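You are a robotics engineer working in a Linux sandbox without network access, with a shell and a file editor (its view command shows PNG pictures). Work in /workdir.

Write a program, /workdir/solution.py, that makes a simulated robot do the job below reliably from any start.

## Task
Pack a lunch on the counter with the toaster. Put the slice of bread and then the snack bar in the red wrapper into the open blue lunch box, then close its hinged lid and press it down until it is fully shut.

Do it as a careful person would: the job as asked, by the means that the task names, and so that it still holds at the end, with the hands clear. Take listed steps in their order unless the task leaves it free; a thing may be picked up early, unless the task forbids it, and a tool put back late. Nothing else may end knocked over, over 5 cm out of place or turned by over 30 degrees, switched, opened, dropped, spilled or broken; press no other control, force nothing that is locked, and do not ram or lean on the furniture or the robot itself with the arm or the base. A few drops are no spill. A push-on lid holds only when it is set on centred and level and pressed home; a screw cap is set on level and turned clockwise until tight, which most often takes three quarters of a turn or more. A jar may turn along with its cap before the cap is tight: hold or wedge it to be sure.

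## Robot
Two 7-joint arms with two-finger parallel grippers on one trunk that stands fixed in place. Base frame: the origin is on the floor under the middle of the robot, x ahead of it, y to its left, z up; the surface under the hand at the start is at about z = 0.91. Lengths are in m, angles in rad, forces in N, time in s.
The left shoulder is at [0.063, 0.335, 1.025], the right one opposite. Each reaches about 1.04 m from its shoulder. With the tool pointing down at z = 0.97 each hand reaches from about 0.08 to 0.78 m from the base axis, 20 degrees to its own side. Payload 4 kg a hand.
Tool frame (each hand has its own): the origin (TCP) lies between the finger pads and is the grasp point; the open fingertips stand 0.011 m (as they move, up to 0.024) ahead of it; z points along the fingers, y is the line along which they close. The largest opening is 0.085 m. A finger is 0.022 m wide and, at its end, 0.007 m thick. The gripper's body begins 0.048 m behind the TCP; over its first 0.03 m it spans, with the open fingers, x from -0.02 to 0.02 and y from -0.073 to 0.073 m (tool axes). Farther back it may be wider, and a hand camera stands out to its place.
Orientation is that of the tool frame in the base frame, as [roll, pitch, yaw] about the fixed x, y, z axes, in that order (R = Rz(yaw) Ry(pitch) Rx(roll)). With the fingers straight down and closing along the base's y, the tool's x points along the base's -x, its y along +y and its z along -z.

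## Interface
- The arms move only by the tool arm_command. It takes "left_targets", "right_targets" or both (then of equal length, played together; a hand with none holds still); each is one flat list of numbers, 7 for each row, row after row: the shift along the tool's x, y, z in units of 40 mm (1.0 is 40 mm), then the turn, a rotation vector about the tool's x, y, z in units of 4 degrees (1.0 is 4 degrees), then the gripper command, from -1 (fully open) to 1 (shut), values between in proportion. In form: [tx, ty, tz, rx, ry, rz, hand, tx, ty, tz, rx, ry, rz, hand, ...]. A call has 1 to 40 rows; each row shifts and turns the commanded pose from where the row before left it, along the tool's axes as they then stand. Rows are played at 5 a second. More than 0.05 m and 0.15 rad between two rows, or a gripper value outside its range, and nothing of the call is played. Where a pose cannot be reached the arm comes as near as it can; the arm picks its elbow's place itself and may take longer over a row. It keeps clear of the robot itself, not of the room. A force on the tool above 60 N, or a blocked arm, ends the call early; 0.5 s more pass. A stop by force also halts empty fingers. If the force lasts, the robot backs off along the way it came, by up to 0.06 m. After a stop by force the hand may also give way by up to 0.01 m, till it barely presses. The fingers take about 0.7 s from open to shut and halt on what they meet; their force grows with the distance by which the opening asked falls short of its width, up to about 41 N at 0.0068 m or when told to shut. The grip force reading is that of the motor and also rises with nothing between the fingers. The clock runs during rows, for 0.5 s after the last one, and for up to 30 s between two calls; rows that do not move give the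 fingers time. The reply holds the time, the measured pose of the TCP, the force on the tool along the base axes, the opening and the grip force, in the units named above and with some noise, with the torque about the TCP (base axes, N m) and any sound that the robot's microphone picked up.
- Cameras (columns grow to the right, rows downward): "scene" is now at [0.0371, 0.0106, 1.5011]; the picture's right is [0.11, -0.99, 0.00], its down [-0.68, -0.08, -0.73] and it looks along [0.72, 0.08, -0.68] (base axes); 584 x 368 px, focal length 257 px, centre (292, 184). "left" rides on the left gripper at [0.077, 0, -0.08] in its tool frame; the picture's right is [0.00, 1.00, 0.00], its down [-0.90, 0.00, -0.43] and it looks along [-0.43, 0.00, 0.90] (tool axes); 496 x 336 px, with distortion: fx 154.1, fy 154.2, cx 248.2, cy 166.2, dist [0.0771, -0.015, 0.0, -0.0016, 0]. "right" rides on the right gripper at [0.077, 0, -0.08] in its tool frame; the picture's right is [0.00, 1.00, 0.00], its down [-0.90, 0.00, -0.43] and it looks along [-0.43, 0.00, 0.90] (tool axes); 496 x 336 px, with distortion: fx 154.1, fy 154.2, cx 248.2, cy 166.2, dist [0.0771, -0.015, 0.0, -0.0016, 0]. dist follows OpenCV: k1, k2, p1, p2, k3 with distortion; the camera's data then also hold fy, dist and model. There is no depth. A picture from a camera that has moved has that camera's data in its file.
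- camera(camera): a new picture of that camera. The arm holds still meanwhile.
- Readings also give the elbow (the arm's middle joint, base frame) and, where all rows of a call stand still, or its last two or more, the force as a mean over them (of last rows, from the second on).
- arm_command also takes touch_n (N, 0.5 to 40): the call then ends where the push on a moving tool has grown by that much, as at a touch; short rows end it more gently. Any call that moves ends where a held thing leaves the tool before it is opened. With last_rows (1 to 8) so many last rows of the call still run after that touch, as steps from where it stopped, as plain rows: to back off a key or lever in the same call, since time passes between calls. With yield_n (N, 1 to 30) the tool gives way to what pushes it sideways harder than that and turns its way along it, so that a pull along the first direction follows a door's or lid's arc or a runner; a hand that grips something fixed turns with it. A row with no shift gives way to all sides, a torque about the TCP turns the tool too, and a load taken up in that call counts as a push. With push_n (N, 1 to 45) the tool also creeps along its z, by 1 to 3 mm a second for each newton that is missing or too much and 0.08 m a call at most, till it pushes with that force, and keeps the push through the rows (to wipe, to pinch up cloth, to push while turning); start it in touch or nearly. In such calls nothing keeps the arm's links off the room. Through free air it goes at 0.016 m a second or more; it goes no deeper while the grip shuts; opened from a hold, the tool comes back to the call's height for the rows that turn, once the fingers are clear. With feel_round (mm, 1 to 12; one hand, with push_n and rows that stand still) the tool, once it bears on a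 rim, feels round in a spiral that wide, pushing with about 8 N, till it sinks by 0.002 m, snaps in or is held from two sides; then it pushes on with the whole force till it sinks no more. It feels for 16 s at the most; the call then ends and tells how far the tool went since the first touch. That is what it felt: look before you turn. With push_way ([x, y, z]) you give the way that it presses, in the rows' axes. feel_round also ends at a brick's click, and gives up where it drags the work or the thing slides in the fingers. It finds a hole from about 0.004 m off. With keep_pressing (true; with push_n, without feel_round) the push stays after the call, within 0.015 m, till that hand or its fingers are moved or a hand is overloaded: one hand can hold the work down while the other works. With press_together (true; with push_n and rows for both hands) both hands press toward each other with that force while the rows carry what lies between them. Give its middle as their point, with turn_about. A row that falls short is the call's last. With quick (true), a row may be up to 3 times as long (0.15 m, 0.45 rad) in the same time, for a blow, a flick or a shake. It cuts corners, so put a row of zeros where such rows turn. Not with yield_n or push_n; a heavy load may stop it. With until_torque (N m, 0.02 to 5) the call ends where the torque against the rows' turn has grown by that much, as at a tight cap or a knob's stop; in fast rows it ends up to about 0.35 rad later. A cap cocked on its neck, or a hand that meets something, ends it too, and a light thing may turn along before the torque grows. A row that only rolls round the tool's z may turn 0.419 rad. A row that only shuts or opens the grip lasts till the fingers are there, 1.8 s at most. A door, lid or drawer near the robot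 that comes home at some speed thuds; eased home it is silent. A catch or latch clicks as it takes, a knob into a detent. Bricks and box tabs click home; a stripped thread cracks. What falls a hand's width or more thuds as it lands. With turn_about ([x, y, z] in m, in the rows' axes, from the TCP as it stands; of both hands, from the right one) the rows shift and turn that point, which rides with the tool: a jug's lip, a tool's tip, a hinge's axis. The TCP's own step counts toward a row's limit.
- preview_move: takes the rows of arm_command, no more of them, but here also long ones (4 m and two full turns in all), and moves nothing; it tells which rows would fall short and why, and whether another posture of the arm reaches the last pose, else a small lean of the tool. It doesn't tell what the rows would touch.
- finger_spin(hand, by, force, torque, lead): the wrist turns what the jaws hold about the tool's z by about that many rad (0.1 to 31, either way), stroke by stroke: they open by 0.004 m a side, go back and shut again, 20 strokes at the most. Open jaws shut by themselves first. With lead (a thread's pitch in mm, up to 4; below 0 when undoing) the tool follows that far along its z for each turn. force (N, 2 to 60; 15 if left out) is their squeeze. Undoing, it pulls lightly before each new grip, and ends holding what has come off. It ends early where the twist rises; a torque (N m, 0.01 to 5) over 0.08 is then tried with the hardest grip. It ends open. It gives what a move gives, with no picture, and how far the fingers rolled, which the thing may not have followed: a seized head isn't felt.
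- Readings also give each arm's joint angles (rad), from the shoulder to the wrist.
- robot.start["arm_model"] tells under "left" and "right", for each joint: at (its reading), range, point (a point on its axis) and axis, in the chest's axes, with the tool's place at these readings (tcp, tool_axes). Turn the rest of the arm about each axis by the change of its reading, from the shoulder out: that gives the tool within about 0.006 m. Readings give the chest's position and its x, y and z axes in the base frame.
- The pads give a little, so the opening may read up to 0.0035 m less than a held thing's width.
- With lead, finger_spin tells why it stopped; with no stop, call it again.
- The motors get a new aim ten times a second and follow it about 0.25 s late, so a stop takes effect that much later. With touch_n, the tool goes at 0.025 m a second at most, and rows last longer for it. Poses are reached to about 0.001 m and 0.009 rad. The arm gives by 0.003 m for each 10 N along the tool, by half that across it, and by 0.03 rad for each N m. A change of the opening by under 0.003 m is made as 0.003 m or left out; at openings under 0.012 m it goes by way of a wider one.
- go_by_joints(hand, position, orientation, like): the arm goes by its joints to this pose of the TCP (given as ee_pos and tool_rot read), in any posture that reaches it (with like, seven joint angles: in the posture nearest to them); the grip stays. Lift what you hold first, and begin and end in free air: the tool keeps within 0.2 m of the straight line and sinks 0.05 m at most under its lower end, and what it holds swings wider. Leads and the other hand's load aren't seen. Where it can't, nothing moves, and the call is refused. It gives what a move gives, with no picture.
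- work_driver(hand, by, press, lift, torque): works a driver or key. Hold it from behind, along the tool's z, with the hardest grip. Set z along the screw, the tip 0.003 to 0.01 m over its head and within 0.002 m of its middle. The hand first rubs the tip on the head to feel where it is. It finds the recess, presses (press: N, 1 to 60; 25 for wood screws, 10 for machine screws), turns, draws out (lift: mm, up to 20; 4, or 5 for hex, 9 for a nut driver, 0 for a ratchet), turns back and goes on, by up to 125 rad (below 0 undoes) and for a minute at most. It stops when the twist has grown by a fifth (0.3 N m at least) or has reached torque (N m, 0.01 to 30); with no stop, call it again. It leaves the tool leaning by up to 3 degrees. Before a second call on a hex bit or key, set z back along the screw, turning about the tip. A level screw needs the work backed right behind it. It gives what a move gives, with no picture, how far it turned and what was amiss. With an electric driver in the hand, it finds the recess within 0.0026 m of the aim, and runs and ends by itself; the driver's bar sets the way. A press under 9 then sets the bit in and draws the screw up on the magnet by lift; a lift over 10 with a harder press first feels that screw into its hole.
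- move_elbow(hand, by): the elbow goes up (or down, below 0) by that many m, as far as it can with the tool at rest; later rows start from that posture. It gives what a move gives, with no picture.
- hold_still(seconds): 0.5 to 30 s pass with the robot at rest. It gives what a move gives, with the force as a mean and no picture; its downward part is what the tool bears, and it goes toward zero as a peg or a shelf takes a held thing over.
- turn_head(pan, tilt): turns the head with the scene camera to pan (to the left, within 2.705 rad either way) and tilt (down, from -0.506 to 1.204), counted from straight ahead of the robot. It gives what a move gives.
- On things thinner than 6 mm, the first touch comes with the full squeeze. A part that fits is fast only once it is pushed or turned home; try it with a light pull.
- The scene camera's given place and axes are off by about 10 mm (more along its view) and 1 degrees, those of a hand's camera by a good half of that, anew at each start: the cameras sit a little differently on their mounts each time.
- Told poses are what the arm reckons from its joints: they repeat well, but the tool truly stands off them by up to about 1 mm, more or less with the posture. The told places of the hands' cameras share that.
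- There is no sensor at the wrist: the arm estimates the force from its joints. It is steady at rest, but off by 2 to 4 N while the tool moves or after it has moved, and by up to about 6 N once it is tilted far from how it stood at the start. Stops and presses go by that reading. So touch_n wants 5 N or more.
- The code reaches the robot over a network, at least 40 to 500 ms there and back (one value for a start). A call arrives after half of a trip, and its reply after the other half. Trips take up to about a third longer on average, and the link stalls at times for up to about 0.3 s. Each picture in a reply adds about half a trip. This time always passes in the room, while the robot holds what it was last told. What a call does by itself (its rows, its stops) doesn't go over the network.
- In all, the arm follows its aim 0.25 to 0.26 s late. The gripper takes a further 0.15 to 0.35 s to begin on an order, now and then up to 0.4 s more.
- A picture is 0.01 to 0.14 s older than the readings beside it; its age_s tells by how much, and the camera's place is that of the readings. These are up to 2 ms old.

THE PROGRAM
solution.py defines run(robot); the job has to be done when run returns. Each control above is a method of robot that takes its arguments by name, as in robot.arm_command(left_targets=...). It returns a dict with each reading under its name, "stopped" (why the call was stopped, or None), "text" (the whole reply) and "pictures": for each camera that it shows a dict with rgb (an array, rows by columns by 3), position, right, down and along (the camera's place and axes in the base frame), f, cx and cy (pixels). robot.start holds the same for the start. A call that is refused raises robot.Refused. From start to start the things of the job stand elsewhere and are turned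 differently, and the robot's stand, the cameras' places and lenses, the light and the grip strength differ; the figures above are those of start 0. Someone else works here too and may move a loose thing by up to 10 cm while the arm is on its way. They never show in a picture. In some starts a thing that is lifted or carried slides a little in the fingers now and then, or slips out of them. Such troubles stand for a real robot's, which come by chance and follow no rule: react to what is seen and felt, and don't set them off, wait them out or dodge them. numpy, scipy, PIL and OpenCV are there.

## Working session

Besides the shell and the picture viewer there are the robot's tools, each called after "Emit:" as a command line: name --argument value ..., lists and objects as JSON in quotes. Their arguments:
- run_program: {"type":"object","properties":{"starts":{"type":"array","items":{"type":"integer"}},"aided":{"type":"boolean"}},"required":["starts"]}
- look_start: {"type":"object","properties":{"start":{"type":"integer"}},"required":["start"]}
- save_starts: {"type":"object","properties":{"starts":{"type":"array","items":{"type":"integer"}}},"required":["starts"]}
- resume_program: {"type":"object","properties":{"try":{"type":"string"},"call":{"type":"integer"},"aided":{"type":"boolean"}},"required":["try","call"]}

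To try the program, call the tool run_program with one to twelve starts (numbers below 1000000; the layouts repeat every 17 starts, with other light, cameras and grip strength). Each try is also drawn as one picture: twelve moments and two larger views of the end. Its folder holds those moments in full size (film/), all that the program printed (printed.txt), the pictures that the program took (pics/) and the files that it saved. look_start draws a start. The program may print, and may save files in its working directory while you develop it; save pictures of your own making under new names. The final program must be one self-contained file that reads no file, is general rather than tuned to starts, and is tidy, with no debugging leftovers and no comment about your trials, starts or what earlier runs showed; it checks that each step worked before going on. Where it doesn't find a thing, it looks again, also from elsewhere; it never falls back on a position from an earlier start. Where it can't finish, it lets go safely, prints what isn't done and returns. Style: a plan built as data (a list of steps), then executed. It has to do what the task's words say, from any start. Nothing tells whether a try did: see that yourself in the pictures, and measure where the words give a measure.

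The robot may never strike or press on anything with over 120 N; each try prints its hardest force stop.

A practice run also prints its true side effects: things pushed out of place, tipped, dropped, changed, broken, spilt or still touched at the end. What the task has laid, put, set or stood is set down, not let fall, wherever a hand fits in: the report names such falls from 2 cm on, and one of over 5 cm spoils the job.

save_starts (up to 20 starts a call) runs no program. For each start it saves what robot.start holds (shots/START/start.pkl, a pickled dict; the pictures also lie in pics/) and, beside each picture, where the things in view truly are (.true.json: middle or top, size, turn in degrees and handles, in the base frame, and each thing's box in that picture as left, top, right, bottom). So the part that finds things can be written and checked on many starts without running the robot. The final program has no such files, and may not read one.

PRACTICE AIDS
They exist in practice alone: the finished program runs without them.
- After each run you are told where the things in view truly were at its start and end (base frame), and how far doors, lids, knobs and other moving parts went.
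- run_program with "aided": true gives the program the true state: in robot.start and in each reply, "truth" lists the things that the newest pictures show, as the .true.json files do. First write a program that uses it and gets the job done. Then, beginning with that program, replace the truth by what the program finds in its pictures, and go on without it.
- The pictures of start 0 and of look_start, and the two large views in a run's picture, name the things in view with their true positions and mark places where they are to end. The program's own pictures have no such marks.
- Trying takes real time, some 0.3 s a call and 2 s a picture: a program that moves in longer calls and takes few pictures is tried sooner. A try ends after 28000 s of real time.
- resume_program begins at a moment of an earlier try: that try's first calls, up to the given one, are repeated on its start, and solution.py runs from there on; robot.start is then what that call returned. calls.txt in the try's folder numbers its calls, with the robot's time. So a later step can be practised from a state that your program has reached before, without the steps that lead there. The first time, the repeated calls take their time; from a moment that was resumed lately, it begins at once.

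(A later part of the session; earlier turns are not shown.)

```bash
cd /workdir; cat src/i_eyes.py src/j_job.py
```

```text
# ---------------------------------------------------------------- looking

SURVEY = (("right", (0.45, -0.22), 70, -90), ("right", (0.40, -0.10), 75, 0), ("scene", None, None, None),
          ("left", (0.47, 0.05), 70, 90), ("left", (0.40, 0.0), 75, 0), ("left", (0.47, -0.05), 70, -90))
AHEAD = np.array([0.55, -0.1])
SEARCHED = ((0.15, -0.15), (0.15, -0.45), (0.35, -0.15), (0.15, 0.1), (0.3, -0.3))      # from the counter's corner
SURE = {"box": 0.8, "bread": 0.72, "bar": 0.75, "fruit": 1}             # overlaps from which a fit is believed
LIKELY = 0.6                    # an overlap that will do where the thing is expected
LEEWAY = {"box": 0.01, "bread": 0.012, "bar": 0.01, "fruit": 0.025}     # shifts that may be errors of a rough look
LID_ANGLES = (3 * DEG, 105 * DEG, 35 * DEG)
FOLDED = 15 * DEG               # below this angle the lid lies on the box
OUTLINES = {"box": rounded(0.09, 0.055, 0.01, 0.02), "bread": rounded(0.05, 0.045, 0.01, 0.013),
            "bar": rounded(0.06, 0.017, 0.005, 0.02)}


class Eyes:
    """Takes pictures and keeps the room up to date with them."""

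    def __init__(self, robot, body, room):
        self.robot, self.body, self.room = robot, body, room
        self.mounts = None
        self.failed = []            # camera places from which the thing last looked for was not seen
        self.first_shots = [self.shot(camera, picture) for camera, picture in robot.start["pictures"].items()]

    def shot(self, camera, picture=None):
        body, screens = self.body, []
        for hand in HANDS:
            screens += hand_screens(body.pose(hand), hand != camera)
            if hand != camera:
                screens += link_screens(body.arms[hand].forward(body.posture(hand)[None])[2][0])
        if self.room.held:
            pose, balls = body.pose(body.carrying.hand), body.carrying.grip.load()
            screens.append(pose.place + cubes(balls[:, :3], balls[:, 3:].repeat(3, 1)).reshape(-1, 3) @ pose.axes.T)
        shot = Shot(camera, picture or self.robot.camera(camera=camera)["pictures"][camera], screens)
        return shot.settle(self.mounts[camera]) if self.mounts else shot

    def survey(self):
        """Look over the counter from high up, calibrate the cameras on it, and find what stands there."""
        body, room, shots = self.body, self.room, []
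        for camera, place, pitch, roll in SURVEY:
            if camera == "scene":
                body.park("right")
            else:
                pose = Pose(np.array([*place, TOP + 0.27]), pointing(0, pitch * DEG, roll * DEG), OPEN)
                body.reach(body.insist("look over the counter", lambda: [Motion(camera, pose, [])]))
            shots.append(self.shot(camera))
        every = self.first_shots + shots
        mounts, agreeing, total = calibrate(every, AHEAD)
        if agreeing < max(150, 0.5 * total):
            raise Setback("the pictures do not agree on the counter")
        for shot in every:
            shot.settle(mounts[shot.camera])
        corner = find_corner(every, AHEAD)
        toaster = find_toaster(every, corner)
        if toaster.overlap < 0.25:
            raise Setback("the toaster was not seen")
        self.mounts, room.corner, room.toaster = mounts, corner, toaster.spot
        self.update("box", shots)
        for name in ("bread", "bar", "fruit"):
            self.update(name, shots)

    def match(self, name, shots, lids):
        room = self.room
        if name == "box":
            match = find_box(shots, room.corner, room.box, lids) if room.box else Match()
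            if match.overlap < SURE[name]:
                match = max(match, find_box(shots, room.corner, None, lids), key=lambda found: found.overlap)
            if match.spot and match.lid < FOLDED:       # folded, it looks the same from both sides
                yaw = room.box_yaw + wrap(match.spot.yaw - room.box_yaw, np.pi)
                match = match._replace(spot=Spot(match.spot.place, yaw))
            return match
        find = partial(find_bread, faces=self.faces(), known=room.bread) if name == "bread" else find_bar
        matches = []
        for shot in shots:
            match = find(shot, room.corner, 0.0)
            rise = match.spot and replace(room, **{name: match.spot}).rise(name)
            matches.append(find(shot, room.corner, rise) if rise else match)
        return max(matches, key=Match.worth)

    def faces(self):
        return FACES if self.room.tumbled else FACES[:1]

    def update(self, name, shots, exact=True, lids=None):
        """Look for a thing in shots and tell whether it was seen; unless exact, only a clear move is noted."""
        room, known = self.room, getattr(self.room, name)
        if name == "fruit":
            places = [spot.place for spot in (find_fruit(shot, room.corner) for shot in shots) if spot]
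            match = Match(Spot(np.median(places, 0), 0.0), 1, 1) if places else Match()
        else:
            match = self.match(name, shots, lids or [room.lid])
        stays = bool(known and match.spot and not match.spot.differs(known, LEEWAY[name], 7 * DEG, np.pi))
        boxed_slice = name == "bread" and replace(room, bread=match.spot).in_box(name)
        if match.overlap < (LIKELY if boxed_slice else SURE[name]) or match.in_view < (0.45 if exact else 0.7):
            if (name == "bread" and known and not room.in_box(name)
                    and any(shows_crust(shots[0], known, face) for face in self.faces())):
                return True
            return stays and not exact and match.overlap > LIKELY and match.in_view > 0.3
        if exact or not stays:
            room.put(name, match.spot)
        if lids:
            room.lid = float(np.clip(match.lid, 0, 110 * DEG))
        return True

    def glance(self, hand, name, exact=True):
        """Look from where the hand is; tell whether the named thing was seen, and note what else has moved."""
        shots, room = [self.shot(hand), self.shot("scene")], self.room
        for other in ("box", "bread", "bar", "fruit"):
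            if other not in (name, room.held) and (other == "box" or not room.in_box(other)):
                self.update(other, shots, exact=False)
        return self.update(name, shots if name == "box" else shots[:1], exact)

    def look_at(self, name, points, distance, lids):
        """Look for a thing round some points, from a place that has not failed yet; tell whether it was seen."""
        motion = self.body.choose(lookouts(replace(self.room, **{name: None}), points, distance, self.failed))
        if motion is None:
            return False
        self.body.reach(motion)
        shot = self.shot(motion.hand)
        if name != "box" and self.room.in_box(name):
            self.update("box", [shot])
        seen = self.update(name, [shot, self.shot("scene")] if name == "box" else [shot], lids=lids)
        self.failed = [] if seen else self.failed + [shot.place]
        return seen

    def inspect(self, name, lids=None):
        """Go and look closely at where a thing should be; if it is nowhere near, forget its place."""
        points = getattr(self.room, name).at(OUTLINES[name])
        if not any(self.look_at(name, points, 0.2 if name == "box" else 0.14, lids) for _ in range(3)):
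            setattr(self.room, name, None)
            raise Setback(f"the {name} is not where it was expected")

    def search(self, name):
        """Look for a thing all over the counter, first with the arms out of the way, then part by part."""
        room, lids = self.room, LID_ANGLES if name == "box" else None
        for hand in HANDS:
            self.body.park(hand)
        parts = [room.corner.at(OUTLINES["box"] + (x, y, 0)) for x, y in SEARCHED]
        parts += [room.box.at(OUTLINES["box"])] if room.box else []
        if not (self.update(name, [self.shot("scene")], lids=lids)
                or any(self.look_at(name, points, 0.27, lids) for points in parts)):
            raise Setback(f"the {name} was not found")
        self.inspect(name, lids)


# ---------------------------------------------------------------- the job

DEPTHS = (-0.0045, -0.0005, 0.0035, 0.0045, 0.0055)     # of the fingertips in the slice, tried in turn until it follows
LEANS = ((0,), (-0.2, 0.2))     # of the hand to the bar's side: upright, or else away from what stands beside it
PRESSES = (14, 26, 44)          # N, tried in turn until the catch takes


class Job:
    """The actions of the plan, and the tests that tell which of them is due."""

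    def __init__(self, robot):
        self.room = Room()
        self.body = Body(robot, self.room)
        self.eyes = Eyes(robot, self.body, self.room)
        self.awkward = False        # the slice overhangs, but cannot be taken where it lies
        self.missed = False         # the last look before a touch did not show the thing
        self.idle_drags = Counter()     # those that the slice did not follow, before and after a fall
        self.shut = self.finished = False

    # -- tests

    def knows(self, name):
        return getattr(self.room, name) is not None or self.room.held == name

    def has(self, name):
        return self.room.held == name or self.room.in_box(name)

    def bread_fits_edge(self):
        near, azimuth = edgewise(self.room.bread, self.room.corner)
        return (abs(-self.room.corner.local(near)[0] - OVERHANG) < 0.008
                and abs(azimuth - self.room.corner.yaw) < 20 * DEG)

    def bread_is_ready(self):
        return self.has("bread") or self.knows("bread") and self.bread_fits_edge() and not self.awkward

    def lies_within(self, name):
        """Whether a thing lies in the box with all its corners inside the walls."""
        return self.room.in_box(name) and (
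            np.abs(self.room.box.local(getattr(self.room, name).at(OUTLINES[name]))[:, :2]) < (0.1, 0.064)).all()

    # -- shared parts

    def approach(self, name, purpose, *ways, tied=(), fits=lambda: True):
        """Go to where a motion begins and look again there; return the motion once nothing has moved.

        The legs that are tied to the thing follow the small corrections of that look.
        """
        body, room, inspected = self.body, self.room, None
        for _ in range(5):
            planned, motion = replace(room), body.insist(purpose, *ways)
            body.reach(motion)
            seen = self.eyes.glance(motion.hand, name, exact=bool(tied))
            old, new = getattr(planned, name), getattr(room, name)
            if not seen and (inspected is None or inspected.differs(new, 0.01, 8 * DEG)):
                self.eyes.inspect(name)
                inspected = getattr(room, name)
            elif not fits():
                raise Setback(f"the {name} does not lie as it should")
            elif not room.changed_since(planned):
                return motion.moved(old, Spot(new.place, old.yaw + wrap(new.yaw - old.yaw, np.pi)), tied)
        raise Setback(f"the {name} does not stay where it is")

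    def make_sure(self, hand, name):
        """A last look before the fingers close in; a thing missed here twice running is only hidden by them."""
        planned = replace(self.room)
        self.missed = not self.eyes.update(name, [self.eyes.shot(hand)], exact=False) and not self.missed
        if self.missed or self.room.changed_since(planned):
            raise Setback(f"the {name} is no longer seen where it was")

    def onward(self, ways):
        """The best of some ways to go on with what is held, from where the hand is."""
        hand, grip = self.body.carrying.hand, self.body.carrying.grip
        return self.body.choose((Motion(hand, self.body.pose(hand), legs, cost, grip) for cost, legs in ways(grip)),
                                from_here=True)

    def deliver(self, ways):
        """Carry what is held to its goal and set it down; if things move meanwhile, plan a new way to the box."""
        body, room, hand, due = self.body, self.room, self.body.carrying.hand, ["carry", "lower"]
        for _ in range(10):
            planned = replace(room)
            self.eyes.glance(hand, "box", exact=False)
            if room.changed_since(planned) or not body.carrying.legs:
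                if not due:
                    body.back_off(hand)
                motion, due = self.onward(ways), ["carry", "lower"]
                if motion is None:
                    self.put_back()
                    raise Setback("the box cannot be reached with this grip")
                body.carrying = motion
            if not due:
                return self.let_go(body.carrying)
            body.follow(hand, *body.carrying.part(due.pop(0)))
        raise Setback("the box does not stay where it is")

    def let_go(self, motion):
        body, room, hand = self.body, self.room, motion.hand
        name, room.held = room.held, None
        for leg in motion.part("set"):
            body.send(hand, interpolate(body.pose(hand), leg.goals, leg.step), touch_n=6)
        room.put(name, motion.grip.spot(body.pose(hand)))
        body.follow(hand, *motion.part("open", "flatten", "draw", "leave"))

    def free_spots(self):
        """(cost, spot) for places on the counter with room all round; the roomiest cost least."""
        others = [solid for solid in self.room.solids() if solid.name not in UNDER]
        places = self.room.corner.at(list(product((0.1, 0.17), np.arange(-0.08, -0.5, -0.06), [0])))
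        spares = gaps(places[:, None] + 0.01 * UP, 0.08, others).min(1)
        return [(10 * (spares.max() - spare), Spot(place, yaw * DEG))
                for place, spare in zip(places, spares) for yaw in (0, 45, 90, 135) if spare > 0]

    def put_back(self):
        """Set what is held down on a free part of the counter."""
        spots = self.free_spots()
        if self.room.held == "bar":
            motion = self.onward(lambda grip: set_downs(grip, spots))
        else:
            motion = self.onward(lambda grip: (way for _, spot in spots for way in lays(grip, spot, TOP)))
        if motion:
            self.body.follow(motion.hand, *motion.part("carry", "lower"))
            self.let_go(motion)

    # -- the bread

    @property
    def depth(self):
        """How far the fingertips sink into the slice to drag it; after a fall it may lie on top of something."""
        depths = DEPTHS if self.room.tumbled else DEPTHS[2:]
        return depths[min(self.idle_drags[self.room.tumbled], len(depths) - 1)]

    def edge_spots(self):
        """(cost, spot) for places at the counter's edge to slide the slice to, the nearest first."""
        corner, bread = self.room.corner, self.room.bread
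        spots = [(2 * abs(slant), Spot(corner.at((BREAD_SIZE[0] / 2 * np.cos(slant) - OVERHANG, y, 0)),
                                       corner.yaw + slant + end))
                 for y, slant, end in product(np.arange(-0.065, -0.52, -0.035), (0, 0.2, -0.2), (0, np.pi))]
        return sorted(((cost + 3 * np.linalg.norm(spot.place - bread.place) + 0.5 * abs(wrap(spot.yaw - bread.yaw)),
                        spot) for cost, spot in spots if abs(wrap(spot.yaw - bread.yaw)) < 110 * DEG),
                      key=lambda option: option[0])

    def drags_to_edge(self):
        """Drags to the spot that is best both to slide the slice to and to take it from."""
        body, room, options = self.body, self.room, []
        for cost, spot in self.edge_spots():
            if any(not spot.differs(other, 0.05, 1) for _, other in options):
                continue
            drag = body.choose(edge_drags(room.bread, spot, self.depth), patience=3)
            scoop = drag and body.choose(scoops(room, spot), patience=3, room=replace(room, bread=spot))
            if scoop:
                options.append((cost + drag.cost + scoop.cost, spot))
            if len(options) == 3:
                break
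        return edge_drags(room.bread, min(options, key=lambda option: option[0])[1], self.depth) if options else []

    def drag_bread(self, ways, purpose):
        motion = self.approach("bread", purpose, ways, tied=("lower", "touch"))
        body, before = self.body, self.room.bread
        body.follow(motion.hand, *motion.part("lower"))
        self.make_sure(motion.hand, "bread")
        body.follow(motion.hand, *motion.part("touch"), touch_n=8)
        first, last = (leg.goals[-1] for leg in motion.part("touch", "drag"))
        shift, turn = last.place - first.place, first.axes[2] @ turn_between(first.axes, last.axes)
        goal = self.room.bread = Spot(before.place + shift, before.yaw + turn)
        body.follow(motion.hand, *motion.part("drag", "rise"))
        if not self.eyes.glance(motion.hand, "bread"):
            self.eyes.inspect("bread")
        if self.room.bread.differs(goal, max(0.01, 0.6 * np.linalg.norm(shift)), np.pi):
            self.idle_drags[self.room.tumbled] += 1

    def slide_bread(self):
        self.drag_bread(self.drags_to_edge, "slide the bread to the edge")
        self.awkward = False

    def take_bread(self):
        body, room = self.body, self.room
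        self.awkward = True
        motion = self.approach("bread", "take the bread", lambda: scoops(room, room.bread), fits=self.bread_fits_edge)
        self.awkward = False
        body.follow(motion.hand, *motion.part("enter"), touch_n=12)
        body.follow(motion.hand, *motion.part("lift", "close"))
        if not body.grasp(motion):
            body.follow(motion.hand, *motion.undoing("enter", "lift", "close"))
            raise Setback("the bread is not in the fingers")
        body.carrying, room.held = motion, "bread"
        body.follow(motion.hand, *motion.part("clear"))
        body.check_hold()

    def lay_bread(self):
        self.deliver(lambda grip: lays(grip, self.room.box, FLOOR))
        self.eyes.inspect("bread")

    def ease_bread(self):
        self.drag_bread(lambda: easing_drags(self.room.bread, self.room.box, self.depth), "ease the bread flat")

    # -- the bar

    def bar_goals(self):
        box = self.room.box
        x = np.clip(box.local(self.room.bread.place)[0], -0.02, 0.02)
        return [(10 * abs(y) + abs(turn), Spot(box.at((x, y, FLOOR - TOP + BREAD_SIZE[2] + 0.002)), box.yaw + turn))
                for y, turn in product((-0.008, -0.022), (0, 0.25, -0.25))]

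    def bar_ways(self, leans, goals):
        return bar_picks(self.room, goals(), leans)

    def take_bar(self):
        """Take the bar for the box or, where no grip suits both places, for a free spot to take it anew from."""
        ways = [partial(self.bar_ways, *choice) for choice in product(LEANS, (self.bar_goals, self.free_spots))]
        motion = self.approach("bar", "take the bar", *ways, tied=("lower onto", "straddle", "close", "lift"))
        body, hand = self.body, motion.hand
        body.follow(hand, *motion.part("lower onto"))
        self.make_sure(hand, "bar")
        body.follow(hand, *motion.part("straddle"), touch_n=10)
        body.follow(hand, *motion.part("close"))
        if not body.grasp(motion):
            body.jaws(hand, 0.054)
            raise Setback("the fingers did not close on the bar")
        body.carrying, self.room.held = motion, "bar"
        body.follow(hand, *motion.part("lift"))
        body.check_hold()

    def set_bar(self):
        self.deliver(lambda grip: set_downs(grip, self.bar_goals()))
        self.eyes.inspect("bar")

    # -- the lid

    def fold_lid(self):
        motion = self.approach("box", "push the lid over", lambda: lid_pushes(self.room))
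        self.body.clicks = 0
        self.body.follow(motion.hand, *motion.part("enter", "push"))
        self.room.lid = LID_ANGLES[0]
        self.body.follow(motion.hand, *motion.part("leave"))
        self.eyes.inspect("box", LID_ANGLES)

    def press_lid(self):
        motion = self.approach("box", "press the lid", lambda: lid_presses(self.room))
        body, hand = self.body, motion.hand
        body.follow(hand, *motion.part("lower"))
        for force in PRESSES:
            pose = body.pose(hand)
            reply = body.send(hand, [pose] * 15, push_n=force, push_way=(-UP @ pose.axes).tolist())
            self.shut = body.clicks > 0
            if self.shut or reply["stopped"]:
                break
        body.back_off(hand)

    def stand_clear(self):
        for hand in HANDS:
            self.body.park(hand)
        self.eyes.update("box", [self.eyes.shot("scene")], lids=LID_ANGLES)
        self.shut = self.finished = self.room.lid < FOLDED

    # -- when things go wrong

    def recover(self):
        """Get the hands back into free air; a way planned for what is held no longer counts."""
        if self.room.held:
            self.body.carrying = replace(self.body.carrying, legs=[])
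        for hand in HANDS:
            with suppress(Setback):
                self.body.back_off(hand)

    def give_up(self):
        with suppress(Setback):
            if self.room.held:
                self.put_back()
            if not self.room.held:
                for hand in HANDS:
                    self.body.park(hand)


class Step(NamedTuple):
    what: str
    act: Callable
    done: Callable
    tries: int = 4


PLAN = [
    Step("look over the counter", lambda job: job.eyes.survey(), lambda job: job.knows("corner"), 2),
    Step("find the lunch box", lambda job: job.eyes.search("box"), lambda job: job.knows("box")),
    Step("find the bread", lambda job: job.eyes.search("bread"), lambda job: job.knows("bread")),
    Step("find the snack bar", lambda job: job.eyes.search("bar"), lambda job: job.knows("bar")),
    Step("slide the bread to the counter's edge", Job.slide_bread, Job.bread_is_ready, 16),
    Step("take the bread", Job.take_bread, lambda job: job.has("bread"), 6),
    Step("lay the bread in the box", Job.lay_bread, lambda job: job.room.in_box("bread"), 6),
    Step("ease the bread flat", Job.ease_bread, lambda job: job.lies_within("bread"), 8),
    Step("take the snack bar", Job.take_bar, lambda job: job.room.held == "bar" or job.lies_within("bar"), 10),
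    Step("set the snack bar in the box", Job.set_bar, lambda job: job.lies_within("bar"), 8),
    Step("fold the lid down", Job.fold_lid, lambda job: job.room.lid < FOLDED),
    Step("press the lid shut", Job.press_lid, lambda job: job.shut, 3),
    Step("take the hands away", Job.stand_clear, lambda job: job.finished),
]


def run(robot):
    job, tries = Job(robot), Counter()
    while due := [step for step in PLAN if not step.done(job)]:
        step = due[0]
        if tries[step] == step.tries:
            job.give_up()
            print("Not done:", "; ".join(later.what for later in due))
            return
        tries[step] += 1
        try:
            step.act(job)
        except Setback as setback:
            print(f"Setback at '{step.what}': {setback}")
            job.recover()
    print("Done: the bread and the snack bar are in the lunch box, and its lid is shut.")
```

```bash
cd /workdir; sed -n 85,200p src/c_motion.py; cat my/dbg.py; cat my/eb.py; cat my/build.sh; cat my/tv.sh; ls runs 2>/dev/null | tail -5; ls
```

```text
            way = (growing[-1] + meeting[::-1])[::1 if attempt % 2 == 0 else -1]
            stops, i = [], 0
            while i < len(way) - 1:
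                i = next(j for j in range(len(way) - 1, i, -1) if j == i + 1 or free(way[i], way[j]))
                stops.append(way[i])
            return stops
    return None


def tool_gaps(places, axes, hand, leg, solids):
    """For each pose of the tool, the gaps from the hand and its load to what they may not touch."""
    untouched = [solid for solid in solids if solid.name not in leg.touches]
    groups = [(hand[..., :PAD_BALLS, :], untouched), (hand[..., PAD_BALLS:, :], solids)]
    groups += [] if leg.load is None else [(leg.load, untouched)]
    found = [gaps(places[:, None] + balls[..., :3] @ axes.transpose(0, 2, 1), balls[..., 3], near)
             for balls, near in groups]
    if leg.load is not None and not leg.roams:
        found[2] += np.maximum(0, 0.006 - found[2][0])
    return np.hstack(found)


class Body:
    """The robot's two arms: picks motions that fit the room, and plays them."""

    def __init__(self, robot, room):
        self.robot, self.room = robot, room
        self.reading = robot.start
        self.arms = {hand: Arm(robot.start, hand) for hand in HANDS}
        self.width = {hand: min(robot.start[hand + "_width"], OPEN) for hand in HANDS}
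        self.carrying = None        # the motion that picked up what is held
        self.clicks = 0
        self.rng = np.random.default_rng(0)
        head = np.array(robot.start["pictures"]["scene"]["position"])
        self.trunk = [block("robot", head, np.eye(3), (-0.2, -0.07, -0.05), (0, 0.07, 0.05), 0.04),
                      rod("robot", np.array([-0.08, 0, 1.0]), np.array([-0.08, 0, head[2]]), 0.035),
                      rod("robot", np.array([-0.12, 0, 0.7]), np.array([-0.12, 0, 1.0]), 0.08),
                      block("robot", np.zeros(3), np.eye(3), (-0.4, -0.5, 0), (0.2, 0.5, 0.78)),
                      block("behind", np.zeros(3), np.eye(3), (-2, -2, 0), (-0.4, 2, 3))]

    def pose(self, hand):
        axes = Rotation.from_euler("xyz", self.reading[hand + "_tool_rot"]).as_matrix()
        return Pose(np.array(self.reading[hand + "_ee_pos"]), axes, self.width[hand])

    def posture(self, hand):
        return np.array(self.reading[hand + "_joint angles"])

    def holds(self, hand):
        return self.room.held is not None and hand == self.carrying.hand

    def is_parked(self, hand):
        return self.arms[hand].apart(self.posture(hand), Arm.PARKED) < 0.04

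    def robot_solids(self, hand, other_parked=True):
        other = HANDS[1 - HANDS.index(hand)]
        arm = self.arms[other]
        return self.trunk + arm.solids(Arm.PARKED if other_parked else self.posture(other))

    # -- choosing

    def insist(self, purpose, *sources):
        """The best motion of the first source that offers a feasible one."""
        for source in sources:
            if motion := self.choose(source()):
                return motion
        raise Setback(f"there is no clear way to {purpose}")

    def choose(self, motions, from_here=False, patience=8, room=None):
        """The cheapest of the motions that the arm can follow with room to spare, or None."""
        room, best, tried, fitting = (room or self.room).solids(), None, 0, []
        for motion in motions:
            keys = [motion.start] + [goal for leg in motion.legs for goal in leg.goals]
            places, axes = np.array([pose.place for pose in keys]), np.array([pose.axes for pose in keys])
            if self.arms[motion.hand].spare_reach(places, axes).min() > 0:
                fitting.append(replace(motion, cost=motion.cost + 0.3 * self.is_parked(motion.hand)))
        fitting.sort(key=lambda motion: motion.cost)
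        for motion in fitting:
            bound = best.cost if best else np.inf
            if motion.cost >= bound or best and tried >= patience:
                break
            motion = self.rate_tool(motion, room)
            if motion.cost < bound:
                for headroom in HEADROOMS if tried < 12 else HEADROOMS[1:]:
                    rated = self.rate_arm(self.with_detours(motion, room, headroom), room, from_here)
                    if np.isfinite(rated.cost) or not any(leg.roams for leg in motion.legs):
                        break
                best, tried = rated if rated.cost < bound else best, tried + 1
        return best

    def rate_tool(self, motion, room):
        """Add the cost of the hand's and its load's nearness to things."""
        robot = self.robot_solids(motion.hand) + [self.arms[motion.hand].foot()]
        pose, cost = motion.start, motion.cost
        for leg in motion.legs or [Leg("stay", [motion.start])]:
            way = [pose] + (leg.goals if leg.roams else interpolate(pose, leg.goals, 0.02))
            gap = tool_gaps(np.array([p.place for p in way]), np.array([p.axes for p in way]),
                            np.array([hand_balls(p.width) for p in way]), leg, (leg.solids or room) + robot)[1:].min()
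            if gap < motion.spare:
                return replace(motion, cost=np.inf)
            pose, cost = way[-1], cost + shortfall(gap, motion.spare + 0.017)
        return replace(motion, cost=cost)

    def with_detours(self, motion, room, headroom):
        """Give each roaming leg a clear way; places count in units of 0.25 m, beside the turn in rad."""
        arm, start, legs, cost = self.arms[motion.hand], motion.start, [], motion.cost
        solids = room + self.robot_solids(motion.hand) + [arm.foot()]
        for leg in motion.legs:
            goal = leg.goals[-1]
            if leg.roams:
                def turned(states):
                    return states[:, :3] / 4, Rotation.from_rotvec(states[:, 3:] * UP).as_matrix() @ start.axes

                def gaps_at(states):
                    places, axes = turned(states)
                    wrists = (places - arm.wrist_back * axes[..., 2])[:, None]
                    return np.column_stack([tool_gaps(places, axes, hand_balls(goal.width), leg, solids),
                                            gaps(wrists, arm.LINK_RADIUS, solids),


# ---- development only
import pickle as _pk, time as _tm
_LOG=[]; _T={}; _OUT=[]
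_NAMES={'box':'lunch box','bread':'slice of bread','bar':'snack bar','fruit':'lime'}
def _say(*a): _OUT.append(' '.join(str(x) for x in a))
class _Proxy:
    def __init__(s,r): s.r=r; s.start=r.start; s.Refused=r.Refused; s.clock=0; s.n=0; s.q={}; s.arms={h:Arm(r.start,h) for h in HANDS}; s.note(r.start)
    def note(s,rep):
        s.clock=rep.get('clock',s.clock)
        for t in rep.get('truth') or []:
            o=_T.get(t['name']); _T[t['name']]=t
    def __getattr__(s,k):
        def f(**kw):
            s.n+=1; t0=s.clock
            try: rep=getattr(s.r,k)(**kw)
            except s.Refused as e: _say(f'  #{s.n} REFUSED {k} {e}',np.round(s.q.get(kw.get('hand'),[]),2),np.round(kw.get('like',[]),2)); raise
            s.note(rep)
            if k=='go_by_joints':
                q=np.array(rep[kw['hand']+'_joint angles'])
                if s.arms[kw['hand']].apart(q,np.array(kw['like']))>0.03: _say(f'  #{s.n} joints {kw["hand"][0]} {s.clock-t0:.1f}s from',np.round(s.q.get(kw['hand'],[]),2),'like',np.round(kw['like'],2),'got',np.round(q,2))
            if k=='hold_still': _OUT[-1]+=' g%.4f/%.1f'%min((rep[h+'_width'],rep[h+'_grasp_force']) for h in HANDS)
            if k!='camera': s.q={h:rep[h+'_joint angles'] for h in HANDS}
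            heard=[l for l in rep['text'].split('\n') if 'heard' in l]
            if rep.get('stopped') or heard: _say(f'  #{s.n} t{s.clock:.0f} {k} stop={rep.get("stopped")} {heard}')
            if 'push_n' in kw or 'touch_n' in kw:
                h='left' if 'left_targets' in kw else 'right'
                _say(f'  #{s.n}',{a:b for a,b in kw.items() if a.endswith('_n')},np.round(rep[h+'_ee_pos'],4),np.round(rep[h+'_wrist_force'],1))
            return rep
        return f
def _wrap(cls,name,after):
    old=getattr(cls,name)
    def new(self,*a,**k):
        t=_tm.process_time(); r=old(self,*a,**k); after(self,r,_tm.process_time()-t,*a,**k); return r
    setattr(cls,name,new)
def _shot(e,r,dt,*a,**k):
    r.n=e.robot.n; _LOG.append(dict(shot={k:v for k,v in r.__dict__.items()},truth=dict(_T),room={k:(tuple(v) if isinstance(v,Spot) else v) for k,v in e.room.__dict__.items()},poses={h:tuple(e.body.pose(h)) for h in HANDS},q={h:e.body.posture(h) for h in HANDS}))
def _err(name,sp):
    t=_T.get(_NAMES[name])
    if not t or sp is None: return np.round(sp.place,3) if sp else ''
    d=(sp.place-t['centre'])[:2]*1000
    return f"err({d[0]:.0f},{d[1]:.0f}"+(f",{wrap(sp.yaw-t['yaw']*DEG,np.pi)/DEG:.0f}d" if 'yaw' in t and name!='fruit' else f' yaw{sp.yaw/DEG:.0f}')+')'
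def _match(e,m,dt,name,shots,lids):
    _say(f'    see {name} {[getattr(s,"n",0) for s in shots][-2:]} o{m.overlap:.2f} v{m.in_view:.2f} {_err(name,m.spot)}'+(f' lid{m.lid/DEG:.0f}' if len(lids)>1 and m.lid is not None else ''),f'{dt:.0f}s' if dt>3 else '')
def _insist(b,m,dt,purpose,*ms):
    z=m.start.axes[:,2]
    if 'look' not in purpose: _say(f'  plan {purpose}: {m.hand[0]} c{m.cost:.1f} az{np.arctan2(z[1],z[0])/DEG:.0f} p{-np.arcsin(z[2])/DEG:.0f}',np.round(m.start.place,3),np.round(m.grip,2) if isinstance(m.grip,SliceGrip) else '',f'{dt:.0f}s')
_wrap(Eyes,'shot',_shot); _wrap(Eyes,'match',_match); _wrap(Body,'insist',_insist)
_run=run
def _act(step):
    def act(job):
        _say(f'#{job.eyes.robot.n} t{job.eyes.robot.clock:.0f} {step.what}')
        try: step.act(job)
        except Setback as e: _say('  SETBACK',e); raise
        finally:
            _say('   truth',*[f"{k}{_T[v]['centre']}{_T[v].get('yaw','')}/{_T[v].get('tilt',_T[v].get('top_z'))}".replace(' ','') for k,v in _NAMES.items() if v in _T and k!='fruit'],'lid',_T.get('lunch box lid',{}).get('now'))
    return step._replace(act=act)
PLAN[:]=[_act(s) for s in PLAN]
def run(robot):
    try: _run(_Proxy(robot))
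    finally:
        open('trace.txt','w').write('\n'.join(_OUT)+'\n'); _pk.dump(_LOG,open('shots.pkl','wb'))
_oback=Body.back_off
def _back(b,h):
    p=b.pose(h); n=b.robot.n; _oback(b,h)
    if b.robot.n>n: _say(f'  #{b.robot.n} back_off {h[0]}',np.round(p.place,3),np.round(b.pose(h).place-p.place,3))
Body.back_off=_back
_osend=Body.send
def _send(b,h,poses,**o):
    r=_osend(b,h,poses,**o)
    if len(poses)==6 and poses[-1].width==BAR_GRIP: _say('    width',r[h+'_width'],r[h+'_grasp_force'])
    return r
Body.send=_send

_ofollow=Body.follow
def _follow(b,h,*legs,**o):
    for leg in legs:
        try: _ofollow(b,h,leg,**o)
        finally:
            g=b.carrying.grip if b.carrying else None; p=b.pose(h); t=_T.get('slice of bread')
            if t and 'corners' in t and p.width<0.066 and abs(p.axes[2,0])<0.5 and abs(p.axes[2,1])>0.25 and leg.name in('lift','close','clear','carry','lower','flatten','draw'):
                c=(np.array(t['corners'])-p.place)@p.axes*1000; c=c[np.argsort(c[:,2])]
                _say(f'      {leg.name} #{b.robot.n} slice',*[np.int32(np.round(x)) for x in c],'w',b.reading[h+'_width'],b.reading[h+'_grasp_force'])
            if g is not None and b.room.held=='bar' and 'snack bar' in _T:
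                _say(f'      {leg.name} #{b.robot.n} bar off',np.round(((np.array(_T['snack bar']['centre'])-p.place)@p.axes-g.place-g.axes[:,2]*0.0105)*1000),_T['snack bar']['tilt'])
Body.follow=_follow

from vs import *
def cases(pat='0[23]*'):
    for f in sorted(glob.glob(f'/workdir/runs/{pat}/shots.pkl')):
        run=f.split('/')[-2]
        try: S=load(run)
        except Exception as e: continue
        for n,s in S.items():
            if not isinstance(n,int) or not hasattr(s,'clear') or s.room.corner is None or s.room.held=='bread': continue
            t=s.truth.get('slice of bread')
            if not t or t['centre'][2]>0.93 or s.room.lid<1: continue
            if s.room.in_box('bar'): continue
            c=np.array(t['corners']); e=c[0]-c[1]
            s.rise=0.003*(t['centre'][2]>0.919)
            s.true=Spot(np.array([*t['centre'][:2],TOP+s.rise]),np.arctan2(e[1],e[0])); s.run=run
            s.vis=s.share_in_view(s.true.at(FACES[0].crumb[0])) if (s.true.place-s.place)@s.axes[:,2]>0.03 else 0
            yield s
if __name__=='__main__':
    C=Counter(); bad=[]
    for s in cases(*sys.argv[1:]):
        m=find_bread(s,s.room.corner,s.rise,FACES[:int(os.environ.get("NF",1))],s.room.bread)
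        e=np.linalg.norm((m.spot.place-s.true.place)[:2]) if m.spot else 9
        ok=m.overlap>=0.72 and m.in_view>=0.45
        k=('scene' if s.camera=='scene' else 'hand','vis' if s.vis>=0.5 else 'hid','box' if s.rise else '', 'none' if not ok else 'good' if e<0.007 else 'off' if e<0.02 else 'FALSE'); C[k]+=1
        if k[-1] in('FALSE','off') or k==('hand','vis',k[2],'none'): print(s.run,s.n,k,f'o{m.overlap:.2f} v{m.in_view:.2f} e{e*1000:.0f}')
    for k in sorted(C): print(k,C[k])
#!/bin/sh
cd /workdir; cat src/[a-y]_*.py > solution.py; [ "$1" = dev ] && cat my/dbg.py >> solution.py; python3 -c "exec(open('solution.py').read())" && python3 -m pyflakes solution.py 2>/dev/null; wc -l solution.py
#!/bin/sh
# short view of traces
for f in /workdir/runs/$1/trace.txt; do echo "== $f"; python3 - $f <<'P'
import sys,re
for l in open(sys.argv[1]):
    l=l.rstrip()
    m=re.match(r'\s+see (\w+) \S+( \S+)? o([\d.]+) v([\d.]+) (err\((-?\d+),(-?\d+))?',l)
    if m:
        o,v=float(m[3]),float(m[4])
        if m[5] and o>0.72 and max(abs(int(m[6])),abs(int(m[7])))<7: continue
        if o<0.6 and ',' in l.split(']')[0] and m[1]!='box': continue
    if l.startswith('   truth') and len(sys.argv)<3:
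        if l==globals().get('last'): continue
        last=l
    if re.match(r'\s+(flatten|draw|lift) #\d+ slice',l) or 'touch_n' in l or l.startswith('    width'): continue
    print(l[:190].replace('; the commanded pose is now the measured one',''))
P
done
041_start228
041_start230
041_start233
041_start235
041_start236
my
pics
runs
shots
solution.py
src
start0
```

```bash
cd /workdir; cat src/h_moves.py; cat my/vs.py
```

```text
# ---------------------------------------------------------------- the ways of doing each thing

ROLLS = np.array([0, 90, -90, 180]) * DEG
HAND_CAMERA = np.array([0.077, 0.0, -0.08])
OVERHANG = 0.037                # of the slice beyond the counter's edge, when it is taken
DROOP = 0.003                   # by which the fingers stay further back, since the overhang droops
SLICE_GRIP, BAR_GRIP = 0.0095, 0.031
UNDER = ("counter", "hob")


def attitudes(pitches):
    """(cost, tool axes) for tools pitched down at these angles; the first angle is the best."""
    for pitch, azimuth in product(pitches, AZIMUTHS):
        for roll in ROLLS[:1] if pitch == 90 else ROLLS:
            yield abs(pitch - pitches[0]) / 100, pointing(azimuth, pitch * DEG, roll)


def level_tips():
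    """(cost, tool axes) for hands whose fingertips stand at one height."""
    return [(cost, axes) for cost, axes in attitudes((90, 75, 62, 50)) if abs(axes[2, 1]) < 0.01]


def carried(pose, points, radius):
    """Balls round points, in the axes of the tool that carries them."""
    return np.column_stack([(points - pose.place) @ pose.axes, np.full(len(points), radius)])


def lookouts(room, points, distance, avoid=()):
    """Poses from which a hand camera looks down on the points, away from camera places already used."""
    middle, solids = points.mean(0), [s for s in room.solids() if s.name in ("lid", "toaster")]
    for (cost, axes), farther, aside in product(attitudes((75, 60, 45, 30)), (0, -0.05, 0.06, 0.12), (0, 0.07)):
        pose = Pose(middle - aside * axes[:, 0], axes, OPEN).backed(distance + farther)
        eye = pose.place + axes @ HAND_CAMERA
        rays = points[:, None] + np.linspace(0.1, 1, 20)[:, None] * (eye - points[:, None])
        hidden = (gaps(rays, 0, solids).min(1) < 0).mean()
        cost += 4 * hidden + 3 * (1 - unit(eye - middle)[2]) + 3 * (abs(farther) + aside)
        if hidden < 0.4 and all(np.linalg.norm(eye - place) > 0.08 for place in avoid):
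            yield from (Motion(hand, pose, [], cost, spare=0.025) for hand in HANDS)


def drags(bread, goal, depth, ends, leads, cover):
    """Ways to slide the slice to a spot with two fingertips on top of it, set a lead ahead of its middle.

    `ends` holds (cost, tool axes) for how the hand may stand at the goal, `cover` the points
    of the slice that have to stay clear of other things.
    """
    turn, along = wrap(goal.yaw - bread.yaw), goal.local(bread.place)
    onward, touches = unit((goal.place - bread.place) * (1, 1, 0) + 1e-6), UNDER + ("bread",)
    for (cost, axes), lead, via in product(ends, leads, (None, (along[0], 0, 0), (0, along[1], 0))):
        def tips(place, part):
            height = bread.place[2] + BREAD_SIZE[2] - depth + 0.011 * abs(axes[2, 0])
            return by_tips(np.append(place[:2], height) + lead * onward, spin(UP, turn * (part - 1)) @ axes, 0.045)

        first, last = tips(bread.place, 0), tips(goal.place, 1)
        middle = tips(bread.place + (goal.place - bread.place) / 3, 0) if via is None else tips(goal.at(via), 0)
        legs = [Leg("lower", [first.shifted(0.008 * UP)], 0.015, touches),
                Leg("touch", [first], 0.003, touches),
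                Leg("drag", [middle, last], 0.006, touches, carried(first, bread.at(cover), 0.014)),
                Leg("rise", [last.shifted(0.01 * UP), last.shifted(0.01 * UP).backed(0.07)], 0.015, touches)]
        start = first.shifted(0.03 * UP).backed(0.04)
        yield from (Motion(hand, start, legs, cost + 0.3 * (via is not None)) for hand in HANDS)


def edge_drags(bread, goal, depth):
    """Drags with the fingertips about abreast, so that both stay clear of the overhang."""
    ends = [(3 * cost + abs(axes[0, 1]), goal.axes @ axes) for cost, axes in level_tips() if abs(axes[0, 1]) < 0.6]
    cover = list(product(np.linspace(-0.043, 0.043, 4), np.linspace(-0.039, 0.039, 4), [0.0]))
    return drags(bread, goal, depth, ends, (0,), cover)


def easing_drags(bread, box, depth):
    """Drags that bring the slice to the middle of the box, square to its walls."""
    goal = Spot(box.place, bread.yaw - wrap(bread.yaw - box.yaw, np.pi / 2))
    return drags(bread, goal, depth, level_tips(), (0.015, 0.03), [(0, 0, 0)])


def edgewise(bread, corner):
    """The middle of the slice's end that faces the robot, and the azimuth from there into the slice."""
    azimuth = corner.yaw + wrap(bread.yaw - corner.yaw, np.pi)
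    return bread.place - heading(azimuth) * BREAD_SIZE[0] / 2, azimuth


class SliceGrip(NamedTuple):
    """The slice held by its faces: the hand is rolled to one side, skewed about the pads' normal and set aside."""
    roll: float
    skew: float
    aside: float
    turn: float                 # from the way the fingers point to the slice's domed end
    WIDTHS, WIDEST = (SLICE_GRIP, 0.0063, 0.0031), 0.016     # in smaller steps the jaws would open first
    DEPTH, SPAN = 0.026, BREAD_SIZE[0] - 0.004
    SAG = 0.013                 # how far the slice draws back along the lower pad as it is raised

    def pose(self, far, azimuth, slope, pitch, width):
        """The hand when the slice rises at a slope from its far edge; the pads are at a pitch."""
        square = pointing(azimuth, pitch * DEG, self.roll)
        near = far - self.SPAN * pointing(azimuth, slope * DEG)[:, 2]
        tip = near + self.DEPTH * square[:, 2] + self.aside * heading(azimuth + np.pi / 2)
        return by_lower_tip(tip, square @ spin((0, 1, 0), self.skew), width)

    def spot(self, pose):
        """Where the slice will lie when it is let go from a pose."""
        ahead = pose.axes @ spin((0, 1, 0), -self.skew)[:, 2]
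        return Spot(np.append(pose.place[:2] + 0.01 * ahead[:2], FLOOR), np.arctan2(ahead[1], ahead[0]) + self.turn)

    def load(self):
        """Balls round the slice as it hangs from the fingers."""
        points = product([-0.012], (-0.034, 0, 0.034), np.linspace(0.02, self.SPAN - 0.016, 3))
        return carried(self.pose(np.zeros(3), 0, 75, 50, SLICE_GRIP), np.array(list(points)), 0.021)


def lays(grip, box, floor):
    """(cost, legs) for ways to carry the slice to the box and lay it down along its floor."""
    for end, steeper in product((0, np.pi), (0, 8)):
        azimuth = box.yaw + end
        far = box.place + 0.078 * heading(azimuth) + (floor - TOP) * UP

        def at(slope, pitch, width):
            return grip.pose(far, azimuth, slope, pitch + steeper, width)

        over, flat = at(70, 45, SLICE_GRIP).shifted(0.068 * UP), at(17, 65, 0.045)
        drawn = flat.shifted(-0.024 * heading(azimuth))
        yield steeper / 12, [
            Leg("carry", [over], 0.02, ("bread",), grip.load(), roams=True),
            Leg("lower", [at(slope, 55, SLICE_GRIP) for slope in range(70, 40, -5)], 0.008, UNDER),
            Leg("open", [at(45, 55, width) for width in np.linspace(0.016, 0.045, 6)], 0.02, UNDER),
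            Leg("flatten", [at(45 - 2.8 * i, 55 + i, 0.045) for i in range(1, 11)], 0.02, UNDER),
            Leg("draw", [drawn], 0.004, UNDER),
            Leg("leave", [drawn.backed(0.07)], 0.015, UNDER)]


def scoops(room, bread):
    """Ways to take the overhanging slice, each with a way on into the box."""
    near, azimuth = edgewise(bread, room.corner)
    far = near + (SliceGrip.SPAN - DROOP) * heading(azimuth)
    normal, _, ahead = pointing(azimuth, 45 * DEG).T
    others = replace(room, bread=None).solids()
    for roll, skew, aside in product((-90 * DEG, 90 * DEG), np.arange(-21, 22, 7) * DEG, (0, 0.012, -0.012)):
        grip = SliceGrip(roll, skew, aside, bread.yaw - azimuth)

        def at(slope, width):
            return grip.pose(far, azimuth, slope, 45, width).shifted(grip.SAG * ahead)

        under = at(0, 0.065).shifted(-0.008 * normal)
        clear = at(35, SLICE_GRIP).shifted(0.05 * UP + 0.04 * heading(azimuth))
        widths = (*np.linspace(0.059, 0.018, 8), *[SLICE_GRIP] * 5)
        legs = [Leg("enter", [under], 0.01, solids=others),
                Leg("lift", [at(slope, 0.065) for slope in np.linspace(3, 35, 12)], 0.02, solids=others),
                Leg("close", [at(35, width) for width in widths], 0.02, UNDER, solids=others),
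                Leg("clear", [clear], 0.01, UNDER, solids=others)]
        start = under.shifted(-0.06 * ahead)
        for (cost, onward), hand in product(lays(grip, room.box, FLOOR), HANDS):
            yield Motion(hand, start, legs + onward, cost + 2 * abs(skew) + 50 * abs(aside), grip)


class BarGrip(NamedTuple):
    """The bar held by its sides: the middle of its foot and its axes, in the tool's axes."""
    place: np.ndarray
    axes: np.ndarray
    WIDTHS, WIDEST = (BAR_GRIP,), BAR_SIZE[1] + 0.004

    def pose(self, spot, width=BAR_GRIP):
        axes = spot.axes @ self.axes.T
        return Pose(spot.place - axes @ self.place, axes, width)

    def spot(self, pose):
        along = pose.axes @ self.axes[:, 0]
        return Spot(pose.place + pose.axes @ self.place, np.arctan2(along[1], along[0]))

    def load(self):
        points = np.array(list(product(np.linspace(-0.052, 0.052, 7), (-0.006, 0.006), [BAR_SIZE[2] / 2])))
        return np.column_stack([self.place + points @ self.axes.T, np.full(len(points), 0.013)])


def set_downs(grip, goals):
    """(cost, legs) for ways to carry the bar to one of the goals, given as (cost, spot)."""
    for (cost, goal), end in product(goals, (0, np.pi)):
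        down = grip.pose(Spot(goal.place, goal.yaw + end))
        opened, touches = down._replace(width=0.05), UNDER + ("bread", "bar")
        over, raised = down.shifted((TOP + 0.06 - goal.place[2]) * UP), opened.shifted(0.035 * UP)
        yield cost, [Leg("carry", [over], 0.02, ("bar",), grip.load(), roams=True),
                     Leg("lower", [down.shifted(0.012 * UP)], 0.01, touches, grip.load()),
                     Leg("set", [down], 0.003, touches),
                     Leg("open", [down._replace(width=0.038)] * 3 + [opened] * 2, 0.02, touches),
                     Leg("leave", [raised, raised.backed(0.04)], 0.015, touches)]


def bar_picks(room, goals, leans):
    """Ways to take the bar with the hand at some leans to its side, each with a way on to one of the goals."""
    bar, touches = room.bar, UNDER + ("bar",) + ("bread",) * bool(room.in_box("bar"))
    for pitch, end, roll, along, lean in product((90, 75, 60, 48), (0, np.pi), (0, np.pi), (0, 0.02, -0.02), leans):
        if pitch == 90 and roll:
            continue
        axes, slant = spin(heading(bar.yaw), lean) @ pointing(bar.yaw + end, pitch * DEG, roll), np.cos(pitch * DEG)
        tips = bar.at((along, 0, 0.0035 + 0.011 * slant + 0.02 * abs(lean))) + 0.008 * slant * heading(bar.yaw + end)
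        shut = by_tips(tips, axes, BAR_SIZE[1])._replace(width=BAR_GRIP)
        around, lifted = shut._replace(width=0.054), shut.shifted(0.035 * UP)
        grip = BarGrip((bar.place - shut.place) @ axes, axes.T @ bar.axes)
        legs = [Leg("lower onto", [around.shifted(0.025 * UP)], 0.015, touches),
                Leg("straddle", [around], 0.005, touches),
                Leg("close", [shut._replace(width=0.04)] * 2 + [shut] * 4, 0.02, touches),
                Leg("lift", [lifted], 0.008, touches)]
        start = around.shifted(0.04 * UP).backed(0.04)
        for (cost, onward), hand in product(set_downs(grip, goals), HANDS):
            yield Motion(hand, start, legs + onward, cost + (90 - pitch) / 100 + 25 * abs(along) + 5 * abs(lean), grip)


def lid_pushes(room):
    """Ways to push the lid over with the shut fingertips from behind, at its middle or at its near end."""
    angles = np.linspace(room.lid, max(room.lid - 60 * DEG, 12 * DEG), 5)
    rooms = [replace(room, lid=angle - 8 * DEG).solids() for angle in angles]
    inward = lid_frame(room.box, room.lid)[1][:, 1]
    for azimuth, pitch, roll, aside, spare in product(
            (15, 0, -15, -45, -90, -135, -165, 180, 165), (45, 25, 60), ROLLS[:3], (0, 0.085), (0.035, 0.022)):
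        axes = pointing(room.box.yaw + azimuth * DEG, pitch * DEG, roll)

        def behind(angle, gap):
            hinge, lid = lid_frame(room.box, angle)
            return by_tips(hinge + lid @ (-aside * np.cos(azimuth * DEG), -0.115, LID_DEPTH + gap), axes, SHUT)

        near, last = behind(room.lid, spare), behind(angles[-1], 0.01)
        legs = [Leg("enter", [near], 0.012)]
        legs += [Leg("push", [behind(angle, 0.01)], 0.007, ("lid",), None, solids)
                 for angle, solids in zip(angles, rooms)]
        legs.append(Leg("leave", [last.shifted(0.03 * UP).backed(0.04)], 0.02, ("lid",), None, rooms[-1]))
        start = near.backed(0.05) if aside else near.shifted(-0.05 * inward)
        yield from (Motion(hand, start, legs, 3 * aside + abs(pitch - 45) / 100) for hand in HANDS)


def lid_presses(room):
    """Ways to set the shut fingertips on the lid, near its catch."""
    hinge, lid = lid_frame(room.box, room.lid)
    for cost, axes in attitudes((90, 78, 66, 55)):
        near = by_tips(hinge + lid @ (0, -0.12, LID_DEPTH + 0.014), axes, SHUT)
        legs = [Leg("lower", [near], 0.01, ("lid",)), Leg("press", [near.shifted(-0.02 * UP)], 0.01, ("lid",))]
        yield from (Motion(hand, near.backed(0.08), legs, 2 * cost) for hand in HANDS)

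from dv import *
def load(run):
    f=sorted(glob.glob(f'/workdir/runs/{run}*/shots.pkl'))[-1]; L=pickle.load(open(f,'rb')); S={}
    for e in L:
        s=Shot.__new__(Shot); s.__dict__.update(e['shot']); s.truth=e['truth']; s.poses={h:Pose(*p) for h,p in e['poses'].items()}
        s.room=Room(**{k:(Spot(*v) if isinstance(v,tuple) else v) for k,v in e['room'].items()}); S[s.n if s.n else s.camera]=s
    return S
def draw(s,shapes=True):
    im=s.rgb.copy(); r=s.room
    if hasattr(s,'clear'): cv2.drawContours(im,cv2.findContours(1-s.clear,cv2.RETR_LIST,cv2.CHAIN_APPROX_SIMPLE)[0],-1,(255,255,0),1)
    parts=[]
    if shapes and hasattr(s,'clear'):
        if r.box: parts+=box_shape(r.box,r.lid)
        if r.bread and r.held!='bread': parts+=[r.bread.at(c) for c in FACES[0].crumb]
        if r.bar and r.held!='bar': parts+=[r.bar.at(BAR)]
        for p in parts: cv2.drawContours(im,outlines(s.silhouette([p])),-1,(0,255,0),1)
    cv2.putText(im,str(s.n),(4,16),0,0.6,(255,0,255),2)
    return im
if __name__=='__main__':
    S=load(sys.argv[1]); show([draw(S[int(n)]) for n in sys.argv[2:]],3)
```

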